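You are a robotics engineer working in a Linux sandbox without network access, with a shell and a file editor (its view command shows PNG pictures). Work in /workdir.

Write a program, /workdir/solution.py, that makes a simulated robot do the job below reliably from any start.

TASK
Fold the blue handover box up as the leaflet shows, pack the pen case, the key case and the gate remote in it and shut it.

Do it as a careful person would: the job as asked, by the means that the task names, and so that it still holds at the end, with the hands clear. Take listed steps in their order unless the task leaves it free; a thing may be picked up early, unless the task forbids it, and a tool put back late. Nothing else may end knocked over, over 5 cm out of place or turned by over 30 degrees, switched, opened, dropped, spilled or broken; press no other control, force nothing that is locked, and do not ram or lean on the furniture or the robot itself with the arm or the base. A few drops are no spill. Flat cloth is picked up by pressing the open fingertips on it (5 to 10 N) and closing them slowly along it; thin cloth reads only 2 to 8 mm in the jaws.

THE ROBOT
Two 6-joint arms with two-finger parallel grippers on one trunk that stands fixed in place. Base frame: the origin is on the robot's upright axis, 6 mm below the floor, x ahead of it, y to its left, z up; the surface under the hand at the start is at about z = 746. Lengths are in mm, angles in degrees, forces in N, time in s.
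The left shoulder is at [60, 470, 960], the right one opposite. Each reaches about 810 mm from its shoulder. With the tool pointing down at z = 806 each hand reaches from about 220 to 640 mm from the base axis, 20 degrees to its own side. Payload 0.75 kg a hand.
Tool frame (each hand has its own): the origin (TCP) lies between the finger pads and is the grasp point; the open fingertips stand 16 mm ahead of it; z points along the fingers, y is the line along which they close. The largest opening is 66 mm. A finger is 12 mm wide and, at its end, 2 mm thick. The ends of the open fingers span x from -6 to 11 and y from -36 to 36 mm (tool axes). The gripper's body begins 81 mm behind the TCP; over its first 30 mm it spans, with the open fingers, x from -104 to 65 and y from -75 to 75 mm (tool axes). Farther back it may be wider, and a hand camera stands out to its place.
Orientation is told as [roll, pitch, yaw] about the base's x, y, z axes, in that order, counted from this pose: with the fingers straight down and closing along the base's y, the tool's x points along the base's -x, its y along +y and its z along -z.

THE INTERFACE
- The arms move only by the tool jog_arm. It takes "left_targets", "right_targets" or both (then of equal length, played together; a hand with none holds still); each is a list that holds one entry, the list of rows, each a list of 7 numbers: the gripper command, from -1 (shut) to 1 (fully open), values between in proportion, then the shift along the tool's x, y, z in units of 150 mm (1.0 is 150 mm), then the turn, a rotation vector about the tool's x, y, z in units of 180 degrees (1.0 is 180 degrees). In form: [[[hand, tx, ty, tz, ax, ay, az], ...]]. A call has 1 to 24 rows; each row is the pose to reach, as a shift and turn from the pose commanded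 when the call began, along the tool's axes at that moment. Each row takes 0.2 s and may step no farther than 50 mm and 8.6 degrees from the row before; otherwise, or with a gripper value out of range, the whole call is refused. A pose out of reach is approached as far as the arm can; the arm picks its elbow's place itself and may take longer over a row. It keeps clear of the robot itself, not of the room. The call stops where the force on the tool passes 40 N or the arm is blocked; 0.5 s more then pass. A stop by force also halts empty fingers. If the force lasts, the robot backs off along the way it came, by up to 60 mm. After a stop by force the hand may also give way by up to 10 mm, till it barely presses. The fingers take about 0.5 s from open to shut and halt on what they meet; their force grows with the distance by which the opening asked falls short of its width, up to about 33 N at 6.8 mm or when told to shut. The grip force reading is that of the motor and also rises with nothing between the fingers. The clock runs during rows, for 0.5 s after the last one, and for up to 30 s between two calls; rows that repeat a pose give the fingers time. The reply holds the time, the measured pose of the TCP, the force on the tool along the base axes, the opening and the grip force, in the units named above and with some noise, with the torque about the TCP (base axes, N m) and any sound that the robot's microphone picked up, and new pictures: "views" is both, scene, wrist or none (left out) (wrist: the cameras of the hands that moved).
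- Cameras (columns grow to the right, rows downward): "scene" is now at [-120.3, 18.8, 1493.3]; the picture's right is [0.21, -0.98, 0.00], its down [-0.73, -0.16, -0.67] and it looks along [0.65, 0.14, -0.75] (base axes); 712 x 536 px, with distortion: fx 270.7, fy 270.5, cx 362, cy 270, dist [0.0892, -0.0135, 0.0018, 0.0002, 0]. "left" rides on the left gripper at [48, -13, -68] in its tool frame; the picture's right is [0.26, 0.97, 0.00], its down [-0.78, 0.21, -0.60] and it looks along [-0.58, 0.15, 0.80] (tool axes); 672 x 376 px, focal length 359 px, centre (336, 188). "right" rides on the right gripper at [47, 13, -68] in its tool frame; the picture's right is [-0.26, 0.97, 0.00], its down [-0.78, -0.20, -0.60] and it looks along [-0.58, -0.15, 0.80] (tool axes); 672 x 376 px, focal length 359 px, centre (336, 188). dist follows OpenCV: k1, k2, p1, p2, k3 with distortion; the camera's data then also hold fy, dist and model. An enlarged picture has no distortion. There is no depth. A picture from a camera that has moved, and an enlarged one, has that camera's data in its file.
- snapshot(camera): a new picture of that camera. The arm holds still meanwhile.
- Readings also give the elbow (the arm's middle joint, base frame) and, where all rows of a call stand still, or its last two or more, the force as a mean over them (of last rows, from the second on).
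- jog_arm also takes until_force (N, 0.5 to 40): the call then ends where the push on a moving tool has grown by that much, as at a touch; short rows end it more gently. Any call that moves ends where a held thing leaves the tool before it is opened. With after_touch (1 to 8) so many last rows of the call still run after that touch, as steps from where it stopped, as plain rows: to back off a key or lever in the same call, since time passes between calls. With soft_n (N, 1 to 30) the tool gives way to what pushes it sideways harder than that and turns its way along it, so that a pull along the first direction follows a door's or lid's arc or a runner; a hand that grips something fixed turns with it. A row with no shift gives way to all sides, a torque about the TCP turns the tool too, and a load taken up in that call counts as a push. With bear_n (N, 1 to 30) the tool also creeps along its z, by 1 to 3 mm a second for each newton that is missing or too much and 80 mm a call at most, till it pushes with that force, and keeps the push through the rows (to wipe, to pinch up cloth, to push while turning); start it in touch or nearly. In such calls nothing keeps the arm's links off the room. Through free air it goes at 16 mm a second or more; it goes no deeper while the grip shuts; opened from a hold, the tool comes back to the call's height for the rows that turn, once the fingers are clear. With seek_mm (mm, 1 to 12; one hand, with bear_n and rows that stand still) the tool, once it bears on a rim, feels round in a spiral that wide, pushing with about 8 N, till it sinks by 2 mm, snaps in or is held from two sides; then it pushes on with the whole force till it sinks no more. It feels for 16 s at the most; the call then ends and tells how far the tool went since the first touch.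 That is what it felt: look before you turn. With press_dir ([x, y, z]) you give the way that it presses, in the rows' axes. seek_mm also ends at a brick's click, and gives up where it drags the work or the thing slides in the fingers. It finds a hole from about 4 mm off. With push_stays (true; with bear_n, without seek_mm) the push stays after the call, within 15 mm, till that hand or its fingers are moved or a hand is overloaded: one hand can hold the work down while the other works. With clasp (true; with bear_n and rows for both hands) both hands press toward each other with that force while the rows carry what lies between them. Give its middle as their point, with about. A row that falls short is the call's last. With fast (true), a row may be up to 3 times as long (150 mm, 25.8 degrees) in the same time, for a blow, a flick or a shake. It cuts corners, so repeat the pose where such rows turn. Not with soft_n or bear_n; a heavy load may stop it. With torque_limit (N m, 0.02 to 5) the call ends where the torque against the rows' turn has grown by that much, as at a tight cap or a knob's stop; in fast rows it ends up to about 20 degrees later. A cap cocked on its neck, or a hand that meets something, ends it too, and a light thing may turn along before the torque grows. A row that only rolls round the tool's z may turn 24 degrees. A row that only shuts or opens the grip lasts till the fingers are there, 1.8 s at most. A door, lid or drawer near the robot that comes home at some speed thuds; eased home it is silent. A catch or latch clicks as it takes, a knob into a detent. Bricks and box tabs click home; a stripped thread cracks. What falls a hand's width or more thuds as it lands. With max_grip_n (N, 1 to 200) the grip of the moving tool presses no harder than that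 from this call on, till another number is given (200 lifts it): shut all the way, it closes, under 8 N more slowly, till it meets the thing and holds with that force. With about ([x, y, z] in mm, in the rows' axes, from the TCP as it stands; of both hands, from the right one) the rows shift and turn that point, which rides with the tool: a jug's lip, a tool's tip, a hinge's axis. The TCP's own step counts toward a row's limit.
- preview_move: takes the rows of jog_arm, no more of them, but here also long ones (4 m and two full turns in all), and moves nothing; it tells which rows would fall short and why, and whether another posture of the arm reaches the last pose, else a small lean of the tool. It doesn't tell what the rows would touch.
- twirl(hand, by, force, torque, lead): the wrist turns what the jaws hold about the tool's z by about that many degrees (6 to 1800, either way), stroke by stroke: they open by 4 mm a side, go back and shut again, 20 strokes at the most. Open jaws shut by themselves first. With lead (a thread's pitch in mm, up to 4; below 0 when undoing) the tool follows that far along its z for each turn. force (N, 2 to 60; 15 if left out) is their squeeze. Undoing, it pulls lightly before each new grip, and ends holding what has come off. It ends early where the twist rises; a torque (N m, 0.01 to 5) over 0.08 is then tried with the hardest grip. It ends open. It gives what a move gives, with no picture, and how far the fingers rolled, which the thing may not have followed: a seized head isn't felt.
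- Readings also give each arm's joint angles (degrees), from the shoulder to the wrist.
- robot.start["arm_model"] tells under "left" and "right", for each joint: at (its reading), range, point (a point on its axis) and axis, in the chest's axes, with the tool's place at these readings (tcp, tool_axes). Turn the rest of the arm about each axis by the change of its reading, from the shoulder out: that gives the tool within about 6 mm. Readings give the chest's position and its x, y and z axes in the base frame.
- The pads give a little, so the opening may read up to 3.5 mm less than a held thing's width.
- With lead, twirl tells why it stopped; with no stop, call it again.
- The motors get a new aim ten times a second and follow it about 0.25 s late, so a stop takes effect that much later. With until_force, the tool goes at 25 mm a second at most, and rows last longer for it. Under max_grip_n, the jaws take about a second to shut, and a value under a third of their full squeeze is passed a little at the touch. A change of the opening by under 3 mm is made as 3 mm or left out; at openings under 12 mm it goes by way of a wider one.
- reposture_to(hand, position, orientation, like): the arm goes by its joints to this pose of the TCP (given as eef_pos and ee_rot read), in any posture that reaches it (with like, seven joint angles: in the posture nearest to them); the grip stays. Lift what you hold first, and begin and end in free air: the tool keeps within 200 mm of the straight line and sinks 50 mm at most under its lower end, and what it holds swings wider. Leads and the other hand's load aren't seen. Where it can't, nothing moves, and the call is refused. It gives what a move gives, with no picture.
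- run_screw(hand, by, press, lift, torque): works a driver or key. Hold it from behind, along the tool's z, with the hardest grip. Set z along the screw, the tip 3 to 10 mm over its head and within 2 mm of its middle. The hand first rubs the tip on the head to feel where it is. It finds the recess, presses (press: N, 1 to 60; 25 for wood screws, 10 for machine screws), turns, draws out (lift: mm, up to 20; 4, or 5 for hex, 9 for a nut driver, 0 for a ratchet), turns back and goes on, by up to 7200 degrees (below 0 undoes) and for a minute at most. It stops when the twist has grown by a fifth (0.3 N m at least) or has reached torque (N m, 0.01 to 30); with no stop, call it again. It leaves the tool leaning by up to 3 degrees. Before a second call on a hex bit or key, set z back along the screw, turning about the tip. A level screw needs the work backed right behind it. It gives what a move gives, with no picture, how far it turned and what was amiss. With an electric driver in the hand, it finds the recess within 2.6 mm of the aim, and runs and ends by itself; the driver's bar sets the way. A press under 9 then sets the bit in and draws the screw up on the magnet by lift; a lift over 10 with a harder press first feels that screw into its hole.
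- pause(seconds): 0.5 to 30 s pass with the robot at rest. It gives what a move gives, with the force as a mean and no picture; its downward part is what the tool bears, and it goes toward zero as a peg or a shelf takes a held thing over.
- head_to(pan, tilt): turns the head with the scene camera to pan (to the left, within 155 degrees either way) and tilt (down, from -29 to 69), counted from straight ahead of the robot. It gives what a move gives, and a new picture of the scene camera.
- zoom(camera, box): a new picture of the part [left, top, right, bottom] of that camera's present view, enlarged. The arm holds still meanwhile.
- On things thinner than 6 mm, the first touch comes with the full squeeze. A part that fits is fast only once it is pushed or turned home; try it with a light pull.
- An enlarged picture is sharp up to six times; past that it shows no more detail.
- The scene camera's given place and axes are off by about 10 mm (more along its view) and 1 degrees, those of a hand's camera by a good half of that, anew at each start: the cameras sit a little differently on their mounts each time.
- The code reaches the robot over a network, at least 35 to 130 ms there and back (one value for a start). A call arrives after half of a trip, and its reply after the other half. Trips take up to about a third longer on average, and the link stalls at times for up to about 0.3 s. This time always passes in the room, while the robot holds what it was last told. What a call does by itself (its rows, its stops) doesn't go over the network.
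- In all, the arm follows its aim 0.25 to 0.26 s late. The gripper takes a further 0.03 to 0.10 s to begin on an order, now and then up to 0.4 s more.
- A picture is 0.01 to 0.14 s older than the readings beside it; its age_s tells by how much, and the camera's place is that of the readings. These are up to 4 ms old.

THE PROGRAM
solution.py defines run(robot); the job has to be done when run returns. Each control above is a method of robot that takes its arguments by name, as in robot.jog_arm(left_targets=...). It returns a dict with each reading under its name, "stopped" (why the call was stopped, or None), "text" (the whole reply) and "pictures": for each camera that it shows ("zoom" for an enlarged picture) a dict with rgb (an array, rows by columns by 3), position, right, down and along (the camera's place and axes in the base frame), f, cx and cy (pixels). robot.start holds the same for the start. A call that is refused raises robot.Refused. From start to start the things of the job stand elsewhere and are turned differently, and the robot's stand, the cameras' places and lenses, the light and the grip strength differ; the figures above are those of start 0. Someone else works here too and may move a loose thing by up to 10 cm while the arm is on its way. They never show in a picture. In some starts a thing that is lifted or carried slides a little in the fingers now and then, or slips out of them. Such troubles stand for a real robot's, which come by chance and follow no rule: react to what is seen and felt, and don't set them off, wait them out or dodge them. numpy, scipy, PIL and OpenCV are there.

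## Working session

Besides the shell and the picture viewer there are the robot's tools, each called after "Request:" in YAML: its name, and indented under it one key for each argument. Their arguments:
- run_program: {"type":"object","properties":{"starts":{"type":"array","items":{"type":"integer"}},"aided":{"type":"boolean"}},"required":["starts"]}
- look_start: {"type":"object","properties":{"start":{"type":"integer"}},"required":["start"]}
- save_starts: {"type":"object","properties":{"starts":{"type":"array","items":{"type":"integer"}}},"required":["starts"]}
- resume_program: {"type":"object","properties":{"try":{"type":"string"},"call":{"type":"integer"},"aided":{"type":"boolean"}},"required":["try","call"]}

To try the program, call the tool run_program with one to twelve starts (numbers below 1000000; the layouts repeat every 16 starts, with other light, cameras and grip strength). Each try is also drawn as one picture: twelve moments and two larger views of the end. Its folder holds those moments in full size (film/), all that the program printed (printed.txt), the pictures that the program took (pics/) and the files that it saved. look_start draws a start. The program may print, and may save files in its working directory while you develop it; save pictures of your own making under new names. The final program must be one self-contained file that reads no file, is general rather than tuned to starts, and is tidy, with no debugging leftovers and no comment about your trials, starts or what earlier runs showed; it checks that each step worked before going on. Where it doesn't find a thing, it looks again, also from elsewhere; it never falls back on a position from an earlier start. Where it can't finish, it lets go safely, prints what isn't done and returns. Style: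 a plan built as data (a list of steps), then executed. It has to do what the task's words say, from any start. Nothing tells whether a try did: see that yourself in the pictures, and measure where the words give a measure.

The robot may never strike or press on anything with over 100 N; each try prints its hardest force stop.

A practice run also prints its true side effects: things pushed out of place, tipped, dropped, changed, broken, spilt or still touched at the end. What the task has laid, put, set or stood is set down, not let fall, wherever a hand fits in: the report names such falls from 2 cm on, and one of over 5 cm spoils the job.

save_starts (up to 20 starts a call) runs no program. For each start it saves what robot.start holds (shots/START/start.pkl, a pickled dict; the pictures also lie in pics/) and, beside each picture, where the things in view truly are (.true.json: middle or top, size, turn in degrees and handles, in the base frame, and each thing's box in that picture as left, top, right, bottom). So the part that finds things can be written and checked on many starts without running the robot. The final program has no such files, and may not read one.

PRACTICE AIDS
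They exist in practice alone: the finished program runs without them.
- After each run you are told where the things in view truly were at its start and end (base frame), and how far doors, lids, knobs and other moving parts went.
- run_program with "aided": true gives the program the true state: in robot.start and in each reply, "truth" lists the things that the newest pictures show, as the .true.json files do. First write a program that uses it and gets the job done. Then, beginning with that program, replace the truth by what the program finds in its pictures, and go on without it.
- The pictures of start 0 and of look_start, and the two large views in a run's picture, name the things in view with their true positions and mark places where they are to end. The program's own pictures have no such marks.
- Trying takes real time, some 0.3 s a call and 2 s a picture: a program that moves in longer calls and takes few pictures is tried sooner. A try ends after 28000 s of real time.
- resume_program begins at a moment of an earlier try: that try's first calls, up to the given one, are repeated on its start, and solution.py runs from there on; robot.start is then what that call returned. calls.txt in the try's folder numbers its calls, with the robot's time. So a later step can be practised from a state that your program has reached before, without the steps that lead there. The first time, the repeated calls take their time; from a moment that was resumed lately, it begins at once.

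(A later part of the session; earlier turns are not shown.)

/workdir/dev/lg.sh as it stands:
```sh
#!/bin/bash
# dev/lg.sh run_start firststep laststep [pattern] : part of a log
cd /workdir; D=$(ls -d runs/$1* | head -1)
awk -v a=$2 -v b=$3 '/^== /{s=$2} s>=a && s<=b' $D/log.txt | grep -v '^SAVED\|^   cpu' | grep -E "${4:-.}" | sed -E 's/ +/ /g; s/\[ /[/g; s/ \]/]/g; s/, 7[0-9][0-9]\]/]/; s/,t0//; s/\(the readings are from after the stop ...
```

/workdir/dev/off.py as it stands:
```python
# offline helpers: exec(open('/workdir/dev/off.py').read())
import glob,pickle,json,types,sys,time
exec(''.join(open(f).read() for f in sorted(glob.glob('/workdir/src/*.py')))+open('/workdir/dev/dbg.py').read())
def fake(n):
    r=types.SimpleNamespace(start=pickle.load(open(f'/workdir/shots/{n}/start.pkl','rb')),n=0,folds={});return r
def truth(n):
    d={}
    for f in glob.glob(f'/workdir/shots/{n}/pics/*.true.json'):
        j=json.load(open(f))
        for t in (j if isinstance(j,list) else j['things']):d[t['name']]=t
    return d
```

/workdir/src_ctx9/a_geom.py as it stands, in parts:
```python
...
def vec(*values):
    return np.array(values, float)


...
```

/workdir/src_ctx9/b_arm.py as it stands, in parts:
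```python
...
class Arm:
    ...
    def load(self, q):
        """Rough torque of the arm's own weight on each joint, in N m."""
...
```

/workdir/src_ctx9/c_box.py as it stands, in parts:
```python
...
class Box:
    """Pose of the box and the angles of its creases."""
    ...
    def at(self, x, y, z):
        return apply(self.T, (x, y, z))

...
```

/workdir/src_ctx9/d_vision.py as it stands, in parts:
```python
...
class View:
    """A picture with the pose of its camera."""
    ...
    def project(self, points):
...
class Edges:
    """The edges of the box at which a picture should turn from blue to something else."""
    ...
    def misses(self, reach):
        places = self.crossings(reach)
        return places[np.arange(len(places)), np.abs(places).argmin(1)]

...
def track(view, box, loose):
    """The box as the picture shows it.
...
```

View /workdir/pics/m.png

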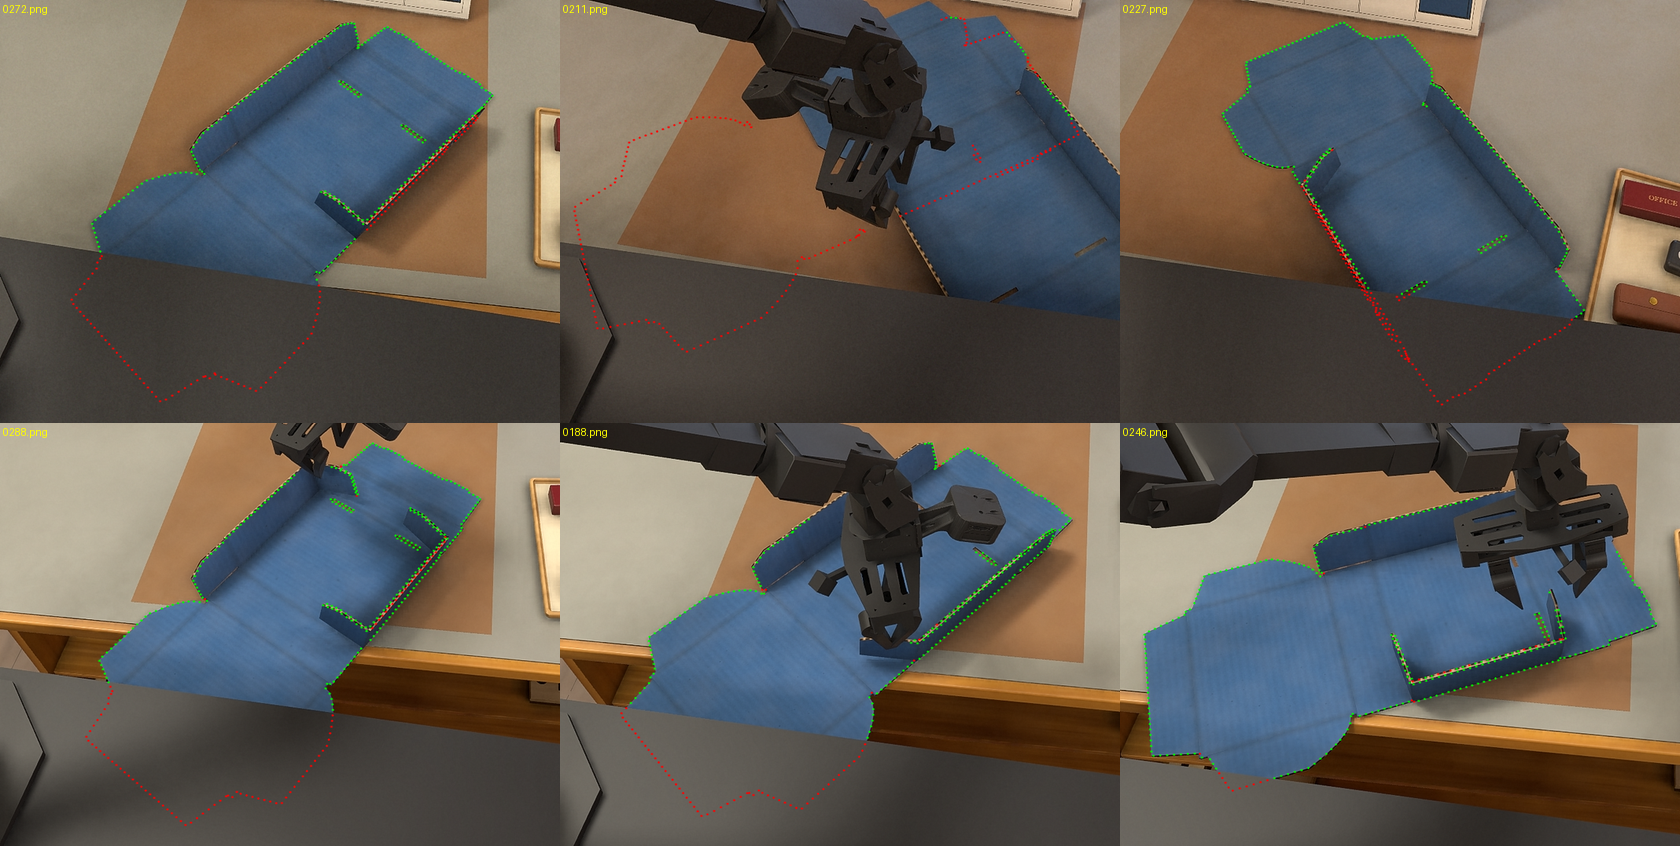

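```bash
cd /workdir && dev/lg.sh 083_start5 5 6 | sed -n '58,76p'; sed -n '196,214p' runs/083_start5/calls.txt | cut -c1-200; dev/lg.sh 083_start5 1 3
```

```text
[190 480s] pressed 0.4 tip [88.6 0.1 2.3] F [-1.3 4. 21.7] w 48.2 1.1 box[372, 199],42 R=49.0
[191 483s] shut tip [94.5 -0. 2.6] F [3.7 -2.8 10.3] w 2.0 32.3 box[373, 199],42 R=89.1
[194 501s] over 46.8 tip [89.2 4.2 3.6] F [0.5 2.9 17.9] w 2.0 33.0 box[369, 199],44 R=133.5
[198 509s] look 535/732 [372. 204.] 43 R=79.5(78.9)
== 6 turn in the left back ear
[199 509s] look 537/731 [372. 204.] 43 L=76.1(77.5) LB=3.0(0.0)
 ear plan 24 [142, 50, -1] 9.0
[204 523s] pressed 4.2 tip [-66.4 36. 3.2] F [0.2 1.7 27.6] w 65.6 0.1 box[369, 198],43 
[207 540s] swept tip [-59.3 35.6 3.2] F [2.8 10.3 24.1] w 14.3 20.7 box[302, 77],-57 L=92.1 LF=45.1 LB=31.1
[211 549s] look FAILED 40/449 [393. 229.] 36 L=60.0(80.6) LF=0.0(33.9) LB=120.0(14.1)
[213 554s] look FAILED 34/619 [369. 211.] 40 L=60.0 LB=-9.0(14.1)
[215 554s] look 432/639 [317. 88.] -51 L=80.9 LB=13.8(14.1)
 ear plan 35 [112, 40, -1] 7.0
[219 565s] pressed 4.1 tip [-56.9 59.3 3.3] F [-1.2 -1.7 26.4] w 65.3 0.1 box[317, 82],-50 L=80.4 LF=32.0 LB=14.1
[222 582s] swept tip [-58.2 67.3 3.5] F [1.6 3.4 13.4] w 3.5 1.7 box[317, 84],-50 L=88.3 LF=28.4 LB=105.7
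[225 588s] look FAILED 325/624 [317. 86.] -50 L=83.3(83.0) LF=0.0(32.6) LB=60.1(61.7)
[227 593s] look FAILED 455/756 [317. 85.] -50 L=83.1 LB=59.2
[229 593s] look FAILED 456/756 [317. 85.] -50 L=83.1 LB=59.3
While trying to turn in the left back ear: the box does not look as it should
196 507.0 s jog_arm
197 508.6 s jog_arm
198 508.7 s zoom
199 509.0 s zoom
200 514.3 s jog_arm
201 516.7 s jog_arm
202 516.8 s zoom
203 517.9 s jog_arm
204 522.6 s jog_arm
205 528.5 s jog_arm
206 531.7 s jog_arm
207 540.3 s pause
208 544.9 s jog_arm
209 547.3 s jog_arm
210 549.1 s jog_arm
211 549.2 s zoom
212 553.8 s jog_arm
213 553.9 s zoom
214 554.3 s snapshot
== 1 find the tray and the leaflet's stand
map 0.33 [419.4 254.8] -2 0.59 [341.4 -99.2] 93
stand 205.1701519611681 -2
== 2 calibrate the left hand
[12 14s] look 604/619 [399. 270.] 8 
calib left 7 7 [-0.5 0.2 -0.4 1.8 -0.7 2.3] [-1.3 4.3 -12.6] [0.7 1.6 2.4 1.1 2.1 5. 1.]
== 3 calibrate the right hand
[31 52s] look 604/619 [399. 270.] 8 
calib right 7 7 [-0.6 0.7 -0. -0.2 1.1 -1.8] [-1.1 8.9 -7.2] [2. 4. 2.8 1.4 1.9 3.3 2.]
```

```bash
cd /workdir && cut -c1-200 runs/060_start0/log.txt | sed -E 's/ +/ /g' | head -40; cat dev/exp_roll.py | head -80; dev/lg.sh 083_start4 11 11 | head -16
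```

```text
[-11.6 -12.4 -9. -6.1 -3.8 10. ]
[342 846s] k[-58 8 -20 0] tip [ 0.4 -137.5 15.7] F [-3.4 -6.6 7.5] w 4.0 6.5 box[414, 93, 748],-4,t0 F=6.8 T=13.8 I=42.0
[343 848s] k[-48 26 -30 20] tip [ -2.2 -127.8 31.9] F [ 2.6 5. -3.8] w 20.1 0.1 box[414, 93, 748],-4,t0 F=22.3 T=1.4 I=19.6
[344 850s] k[-42 22 -35 14] tip [ -0.4 -122.6 27.2] F [0.3 2.3 0.9] w 14.2 0.0 box[414, 93, 748],-4,t0 F=25.0
[345 851s] k[-44 18 -35 0] tip [ 0.2 -127.4 23.2] F [-12. -17.5 12.6] w 3.3 32.7 box[414, 93, 748],-4,t0 F=21.9 T=20.9
[346 853s] k[-47 6 -18 0] tip [ 0.2 -130. 11.7] F [ -4.8 -10.5 7.4] w 2.6 33.0 box[414, 93, 748],-4,t0 F=7.5 T=57.6 I=12.0
[347 854s] k[-47 1 -5 0] tip [ 0.2 -129.5 6.2] F [ -4.6 -11.9 6. ] w 2.6 32.6 box[414, 93, 748],-4,t0 F=0.7 T=76.4
[349 865s] k[-47 1 3 0] tip [ 0. -129. 5.9] F [ -3.6 -12.5 6.6] w 2.3 33.2 box[414, 93, 748],-4,t0 T=84.7
[353] sync box[413, 93, 748],-4,t0 F=9.1 T=48.7 I=17.9
SAVED h at call 353
[ 11.3 -11.6 11.4 -11.1 13.7 -11.4 9.2 -10.2 14.5 -11.8 6.1 -11. ]
[356 888s] k[-66 46 -35 20] tip [ -23.6 -146.3 47.4] F [-3.6 -3.4 1.5] w 20.1 0.1 box[413, 92, 748],-3,t0 
[357 890s] k[-50 56 -35 40] tip [ -27.4 -126.3 59.4] F [-2.6 -5.1 2.4] w 39.6 0.1 box[413, 92, 748],-3,t0 F=23.6 T=54.5 I=19.9
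[358 892s] k[-32 62 -38 55] tip [ -29.2 -108.6 64.9] F [-4.4 -4.7 2.4] w 55.4 0.1 box[413, 92, 748],-3,t0 F=30.1 T=64.5 I=23.9
[359 895s] k[ -6 63 -42 62] tip [-29.8 -84.1 63.7] F [-3.9 -4.9 2.7] w 61.1 0.0 box[413, 92, 748],-3,t0 F=42.1 T=76.0 I=27.6
[360 897s] k[ 13 63 -42 62] tip [-29.8 -66.6 63.4] F [-3. -6. 3.8] w 61.1 0.1 box[413, 92, 748],-3,t0 LF=92.6 RF=97.4 F=53.9 T=77.1
[361 899s] k[ 13 63 -42 45] tip [-29.7 -65.9 62.3] F [ -4.6 -10. 3.4] w 45.9 2.9 box[413, 92, 748],-3,t0 R=77.0 LF=94.3 RF=99.3 F=58.0 T=75.1 I=28.9
[362 901s] k[ 37 68 -42 55] tip [-28.4 -38.9 73.9] F [ -4.5 -10.6 3.1] w 55.8 1.6 box[413, 92, 748],-3,t0 LF=100.0 RF=103.5 F=90.8 T=46.1 I=19.7
[363 903s] k[ 42 52 -28 51] tip [-28.6 -38.5 52.7] F [-2.9 -5.1 12.2] w 51.2 2.8 box[413, 92, 748],-3,t0 L=84.6 R=84.8 RF=105.0 F=89.5 T=59.2 I=36.5
[364 904s] k[ 42. 41. -20. 47.] tip [-25.5 -49. 19.2] F [-4.4 -4.1 4.5] w 47.5 1.2 box[413, 92, 748],-3,t0 L=89.1 R=89.1 LF=89.5 RF=89.5 F=88.0 T=87.7 I=59.0
[365 906s] k[ 38. 31. -15. 42.] tip [-24.7 -47.9 19.4] F [-5. -5. 3.3] w 42.9 1.4 box[413, 92, 748],-3,t0 T=89.6 I=55.5
[366 907s] k[28. 21. -8. 31.] tip [-23.9 -52.5 15.4] F [-3.4 -5.7 4.3] w 31.4 0.7 box[413, 92, 748],-3,t0 T=93.6 I=59.4
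[367 909s] k[16. 15. -3. 18.] tip [-24. -58.5 14. ] F [-4.8 -7.4 3.2] w 22.1 18.4 box[413, 92, 748],-3,t0 I=66.1
[368 911s] k[ 7. 13. 0. 9.] tip [-24. -64.9 14.7] F [-4.6 -6.6 2.2] w 15.8 21.0 box[413, 92, 748],-3,t0 F=88.9 T=77.1 I=92.1
[369 912s] clamp tip [-24. -65. 14.7] F [-4.4 -7. 2.9] w 15.8 20.3 box[413, 92, 748],-3,t0 
SAVED f at call 369
[371 917s] open tip [-20.1 -65.6 10.9] F [-3.9 -7.6 1.4] w 25.4 0.1 box[413, 92, 748],-3,t0 T=69.6 I=108.8
box[413, 92, 748],-3,t0 L=88.3 R=88.3 LF=89.6 RF=89.6 LB=77.0 RB~80.8 F=89.8 T=69.6 I=108.8 B=0.0 lid=-0.0 flap~0.0 LW~0.1 RW=0.4
SAVED o at call 371
@experiment
def run(robot):
  cell=load(robot,'053_start0/state_h.pkl');a,b=cell.left,cell.right;robot.tr()
  a.reply=robot.start;a.recover();sync(cell)
  a.follow([Goal(a.target,0,-Z*26-4*cell.box.T[:3,1])]*4);note(cell,'anchor',a)
  arm=b
  def key(B,r,rho=40):
    P=vec(4,53)+rho*vec(cos(B),-sin(B))+1.5*vec(sin(B),cos(B));return (*P,r,(P[0]+2.5)/cos(r),0)
  K=[(-90,46,-35,10,0),(-66,46,-35,20,0),(-50,56,-35,40,0),(-32,62,-38,55,0),(-6,63,-42,62,0),(13,63,-42,62,0),(13,63,-42,45,0),(37,68,-42,55,0),(42,52,-28,51,0),key(20,-20),key(35,-15),key(55,-8),key(75,-3),key(88,0)]
  FF=[(0,0),(3,0),(3,2),(4,3),(4,4),(4,3),(5,1),(2,12),(0,18),(0,14),(0,10),(0,6),(0,4)]
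  S=[Stance(crease_frame(cell.box,'front',-20),p,i,(p-p0)/45) for p in(-15,-25,-35) for p0 in(10,0) for i in(1,-1)]
  M=[min(arm.margin(g.T) for g in s.path(*K)[::3]) for s in S];print(np.array(M));st=S[int(np.argmax(np.minimum(M,8)))]
  arm.swing(st.pose(*K[0][:4]),K[0][3],cell.table+100);arm.settle(1.5)
  for i,(k0,k1) in enumerate(zip(K,K[1:])):
    G=[Goal(g.T,g.opening,st.frame[:3,0]*FF[i][0]-Z*FF[i][1],st.inner) for g in st.path(k0,k1)]
    ok=arm.follow(G);note(cell,f'k{np.round(k1[:4])}',arm,st.inner)
    if not ok:return
  arm.jaws(0,4);note(cell,'clamp',arm,1);save(cell,'f')
  arm.reply=robot.pause(seconds=5)
  arm.jaws(25,4);note(cell,'open',arm,1);print(robot.tr(1));save(cell,'o')
== 11 roll the inner wall over into its slots
 plan 0.8 [404. 120.] 25 [0.0, 0.4, 0.0, 0.0]
[325 832s] look 257/390 [404. 118.] 25 
 stroke left -15 -1 0 0.4
[332 844s] look 458/638 [409. 118.] 25 
 stroke right -25 1 0 0.0
[337 858s] bent tip [-4. -137.3 16.1] F [-8.8 -3.4 4.4] w 2.1 24.4 box[403, 129],25 F=5.2 T=13.1 I=49.2
[340 876s] bent tip [-3.4 -127.9 7.8] F [-8.5 -5.8 5.4] w 4.2 24.0 box[403, 129],25 T=58.8 I=31.6
[343 886s] look 526/680 [410. 118.] 25 F=6.0(11.3) T=41.0(32.5)
 stroke right -25 1 0.65 0.0
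[347 900s] rolled tip [-19.6 -60.9 62.3] F [-5.4 -4.9 4.3] w 61.1 0.1 box[403, 129],25 R=75.0 LF=97.4 RF=101.1 F=75.7 T=53.4 I=37.1
[349 906s] rolled tip [-20.5 -32.4 62.9] F [-11.9 -5.7 20.] w 52.3 2.8 box[403, 129],25 L=78.1 R=76.7 LF=108.5 RF=112.9 F=94.0 T=32.5 I=46.4
 TXT 350 stopped in row 5 (right hand): the force on the tool passed its limit at 43 N 
While trying to roll the inner wall over into its slots: the right arm was stopped
[351 908s] trouble tip [-3.5 35.4 3.7] F [-1.5 3.2 8.2] w 0.0 19.0 box[404, 130],24 LF=110.0 RF=114.5 T=38.8 I=39.9
 stroke left -15 -1 0 0.4
```

```bash
cd /workdir && for s in 0 3 4 5; do echo "# $s"; dev/lg.sh 083_start$s 4 5 'pinched|held|look|==' | awk '/^==/{printf "\n%s: ", $2} /pinched/{printf "[%s x%s", $4, $6} / held/{for(i=1;i<=NF;i++) if($i=="w") printf " r%d w%s", $4, $(i+1)} /look/{n=split($0,a," "); if (a[n] ~ /[LR]=/) printf " %s] ", a[n]}' ; echo; done
```

```text
# 0

4:  L=0.3] [-2.0 x[-90.5 r15 w54.5 L=6.4(5.9)] [0.1 x[-92.3 r24 w50.5 L=13.4] [0.4 x[-91.1 r45 w46.9 L=31.2(30.4)] [0.3 x[-93.1 r45 w35.3 L=52.5(51.5)]  L=78.9(78.9)] 
5:  R=-0.5(0.5)] [-1.6 x[88.5 r14 w45.2 R=-0.5(0.8)] [-1.6 x[90.8 r22 w46.5 R=1.3(2.7)] [-1.4 x[91. r14 w50.8 R=4.2(5.6)] [-1.6 x[88.2 r22 w50.5 R=11.1(12.6)] [0.6 x[89.1 r43 w46.5 R=27.3(28.6)] [0.5 x[89.1 r42 w37.6 R=53.7(50.8)]  R=80.1(78.8)] 
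# 3

4:  L=0.6] [-1.5 x[-88.3 r14 w45.6 L=0.7(0.5)] [-1.5 x[-87.8 r22 w44.8 L=0.6(0.0)] [-1.6 x[-89. r14 w47.8 L=0.5(0.0)] [-1.3 x[-88.8 r22 w46.4 L=1.2(1.1)] [-1.6 x[-87.9 r14 w45.4 L=1.8(1.6)] [-1.4 x[-88.9 r22 w45.9 L=7.2(6.7)] [0.6 x[-87.6 r43 w47.0 L=25.1(24.3)] [0.4 x[-90.1 r43 w42.4 L=38.8(37.8)]  L=78.8(78.8)] 
5:  R=11.4(0.2)]  R=-1.2] [-1.7 x[88.8 r13 w45.6 R=-1.8(0.0)] [-1.8 x[90.8 r21 w45.4 R=-2.1(0.0)] [-1.6 x[91.1 r13 w51.6 R=0.6(2.9)] [-1.6 x[92.9 r21 w48.3 R=7.4(9.1)] [0.3 x[89.1 r42 w47.2 R=21.1(25.8)] [0.2 x[91.5 r42 w41.6 R=43.2(39.5)]  R=78.3(76.6)] 
# 4

4:  L=0.5] [-1.7 x[-91.4 r14 w45.1 L=-0.1(0.0)] [-2.2 x[-91.2 r22 w53.2 L=11.1] [0.0 x[-90.5 r44 w47.3 L=29.9(29.1)] [0.3 x[-91.1 r43 w36.5 L=50.8(49.9)]  L=79.0(78.5)] 
5:  R=-0.8(0.4)] [-1.5 x[90. r14 w50.4 R=2.1(3.8)] [-1.7 x[91.6 r22 w49.0 R=9.0(10.9)] [0.3 x[88.4 r43 w47.6 R=24.5(27.7)] [0.3 x[88.7 r43 w39.6 R=51.5(46.6)]  R=80.4(78.5)] 
# 5

4:  L=0.6(0.0)] [-1.9 x[-91.1 r14 w53.9 L=5.3(5.1)] [-1.9 x[-90.6 r23 w50.4 L=13.9(13.6)] [0.2 x[-88.2 r44 w46.6 L=32.1(31.5)]  L=79.3(79.0)] 
5:  R=-1.2(0.2)] [-1.5 x[90. r14 w46.4 R=-1.3(0.0)] [-1.3 x[93.1 r23 w45.8 R=-0.3(0.9)] [-1.4 x[89.6 r14 w47.5 R=-1.6(0.0)] [-1.4 x[91.6 r23 w45.1 R=-0.4(0.8)] [-1.4 x[89.5 r14 w48.0 R=-0.1(1.2)] [-1.4 x[91.1 r23 w45.8 R=5.4(6.6)] [-1.6 x[90.3 r14 w49.1 R=6.4(7.6)] [0.2 x[90.4 r23 w50.2 R=10.6(12.4)] [0.7 x[88.2 r44 w47.1 R=27.2(29.1)] [0.8 x[88.4 r43 w38.9 R=50.5(49.0)]  R=79.5(78.9)] 
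```

```bash
cd /workdir
cat dev/trk.py | head -40; cat > dev/t1.py <<'E'
import sys,pickle,glob
exec(''.join(open(f).read() for f in sorted(glob.glob('/workdir/src/[a-e]*.py'))))
np.set_printoptions(suppress=True,precision=1,linewidth=200)
for f,base in (('083_start3/my/0272',None),('083_start0/my/0288',None),('083_start5/my/0227',None),('083_start4/my/0364',None)):
    pic,T,hid,bT,folds,loose,tf=pickle.load(open('runs/'+f+'.pkl','rb'))
    v=View(pic,T);L=cv2.GaussianBlur(v.rgb,(0,0),1.5);sat=np.ptp(L,axis=2)/(L.max(2)+1)
    h,w=sat.shape;out=[]
    for c in range(20,w-20,40):
        r=np.flatnonzero(sat[:,c]>0.3)
        if len(r) and r[-1]<h-5:
            d=T[:3,:3]@vec((c-pic['cx'])/pic['f'],(r[-1]-pic['cy'])/pic['f'],1)
            z=bT[2,3]+95
            out.append((T[:3,3]+d*(z-T[2,3])/d[2])[:2])
    print(f,bT[2,3].round(),T[:3,3]);print(np.array(out).T)
E
python3 dev/t1.py; grep -h calib\  runs/083_start*/log.txt | cut -c1-80
```

```text
exec(open('/workdir/dev/off.py').read())
def mont(ims,cols,w,out='/workdir/pics/m.png'):
    ims=[cv2.resize(i,(w,int(w*ims[0].shape[0]/ims[0].shape[1])),interpolation=cv2.INTER_AREA) for i in ims];ims+=[ims[0]*0]*(-len(ims)%cols)
    cv2.imwrite(out,np.vstack([np.hstack(ims[i:i+cols]) for i in range(0,len(ims),cols)]))
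083_start3/my/0272 733.0 [-124.5   19.  1491.2]
[[180.  178.9 178.6 178.3 177.9 176.9 176.6 200.4 173.8 172.7 172.4 172.1 171.9 171.6]
 [299.5 268.8 238.6 208.6 178.9 149.2 120.   95.3  61.9  33.3   5.  -23.  -50.8 -78.4]]
083_start0/my/0288 755.0 [-114.2    7.9 1496.3]
[[174.5 170.1 170.3 171.3 170.7 170.2 170.4 169.8 169.3 169.5 169.7 167.7 167.9 168.1 167.5 167.  167.2]
 [420.6 386.7 355.4 324.7 293.5 262.7 232.5 202.2 172.2 142.7 113.5  84.1  55.3  26.8  -1.6 -29.6 -57.5]]
083_start5/my/0227 728.0 [-130.7   15.5 1486.6]
[[ 182.2  181.7  181.3  180.   178.8  178.3  178.6  178.9  180.   180.3  179.1  179.4  179.7  179.2  181.   191.7  177.9]
 [ 335.7  304.4  273.3  242.3  211.6  181.4  151.6  122.    92.8   63.6   34.4    5.7  -22.9  -51.3  -79.4 -107.6 -135.1]]
083_start4/my/0364 754.0 [-116.9    7.1 1494.6]
[[178.1 179.5 179.6 179.8 179.3 178.7 178.2 177.7 177.9 177.4 177.5 177.6 177.8 177.3 177.4 176.9 177. ]
 [349.1 323.7 297.9 272.3 246.6 221.2 196.  171.  146.3 121.6  97.3  73.1  49.1  25.2   1.5 -22.  -45.4]]
calib left 7 7 [-0.7 -0.2  0.3  1.4 -0.5  0.9] [ -3.8 -13.1   6.7] [1.2 1.5 1.8 
calib right 7 7 [-1.   0.1 -0.1  1.6  1.5 -1.8] [-6.1 -9.6  7. ] [0.9 1.9 1.7 1.
calib left 7 7 [-0.3 -0.4  0.1 -3.9 -3.3 -1.1] [ -4.2  -8.5 -11.9] [0.9 1.9 1.4 
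calib right 6 6 [ 0.   0.5  0.1 -3.5 -0.4 -4.1] [-9.4 -8.7 -8.6] [1.1 1.3 2.3 1.
calib left 7 7 [-0.4 -0.1  0.1  0.9  1.6  0.7] [ 11.1 -11.9   4.9] [1.2 1.  1.6 
calib right 7 7 [ 0.4  0.5  0.  -3.   0.5 -0.1] [ 2.2 -4.6  7.1] [1.7 4.8 2.7 2.
calib left 7 7 [-0.5  0.2 -0.4  1.8 -0.7  2.3] [ -1.3   4.3 -12.6] [0.7 1.6 2.4 
calib right 7 7 [-0.6  0.7 -0.  -0.2  1.1 -1.8] [-1.1  8.9 -7.2] [2.  4.  2.8 1.
```

```bash
cd /workdir && cat > dev/t1.py <<'E'
import sys,pickle,glob
exec(''.join(open(f).read() for f in sorted(glob.glob('/workdir/src/[a-e]*.py'))))
np.set_printoptions(suppress=True,precision=1,linewidth=200)
ims=[]
for f in ('083_start3/my/0272','083_start5/my/0227'):
    pic,T,hid,bT,folds,loose,tf=pickle.load(open('runs/'+f+'.pkl','rb'))
    v=View(pic,T);b=track(v,Box(bT,folds),loose);c=v.project(b.at(-100,10,30)).astype(int)
    sl=np.s_[c[1]-60:c[1]+60,c[0]-70:c[0]+70]
    im=cv2.resize(pic['rgb'][sl][...,::-1],None,fx=4,fy=4,interpolation=cv2.INTER_CUBIC);im2=cv2.resize(np.clip(v.card[sl]*200,0,255).astype(np.uint8),None,fx=4,fy=4,interpolation=cv2.INTER_NEAREST)
    im2=cv2.cvtColor(im2,cv2.COLOR_GRAY2BGR);e=Edges(v,b);m=e.misses(3)
    for p,k in zip(e.pixels,m):cv2.circle(im2,(int((p[0]-c[0]+70.5)*4),int((p[1]-c[1]+60.5)*4)),2,(0,255,0) if abs(k)<1.8 else (0,0,255),-1)
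    ims.append(np.hstack([np.clip(im*1.6,0,255).astype(np.uint8),im2]))
cv2.imwrite('pics/m.png',np.vstack(ims))
E
python3 dev/t1.py
```

```text
(no output)
```

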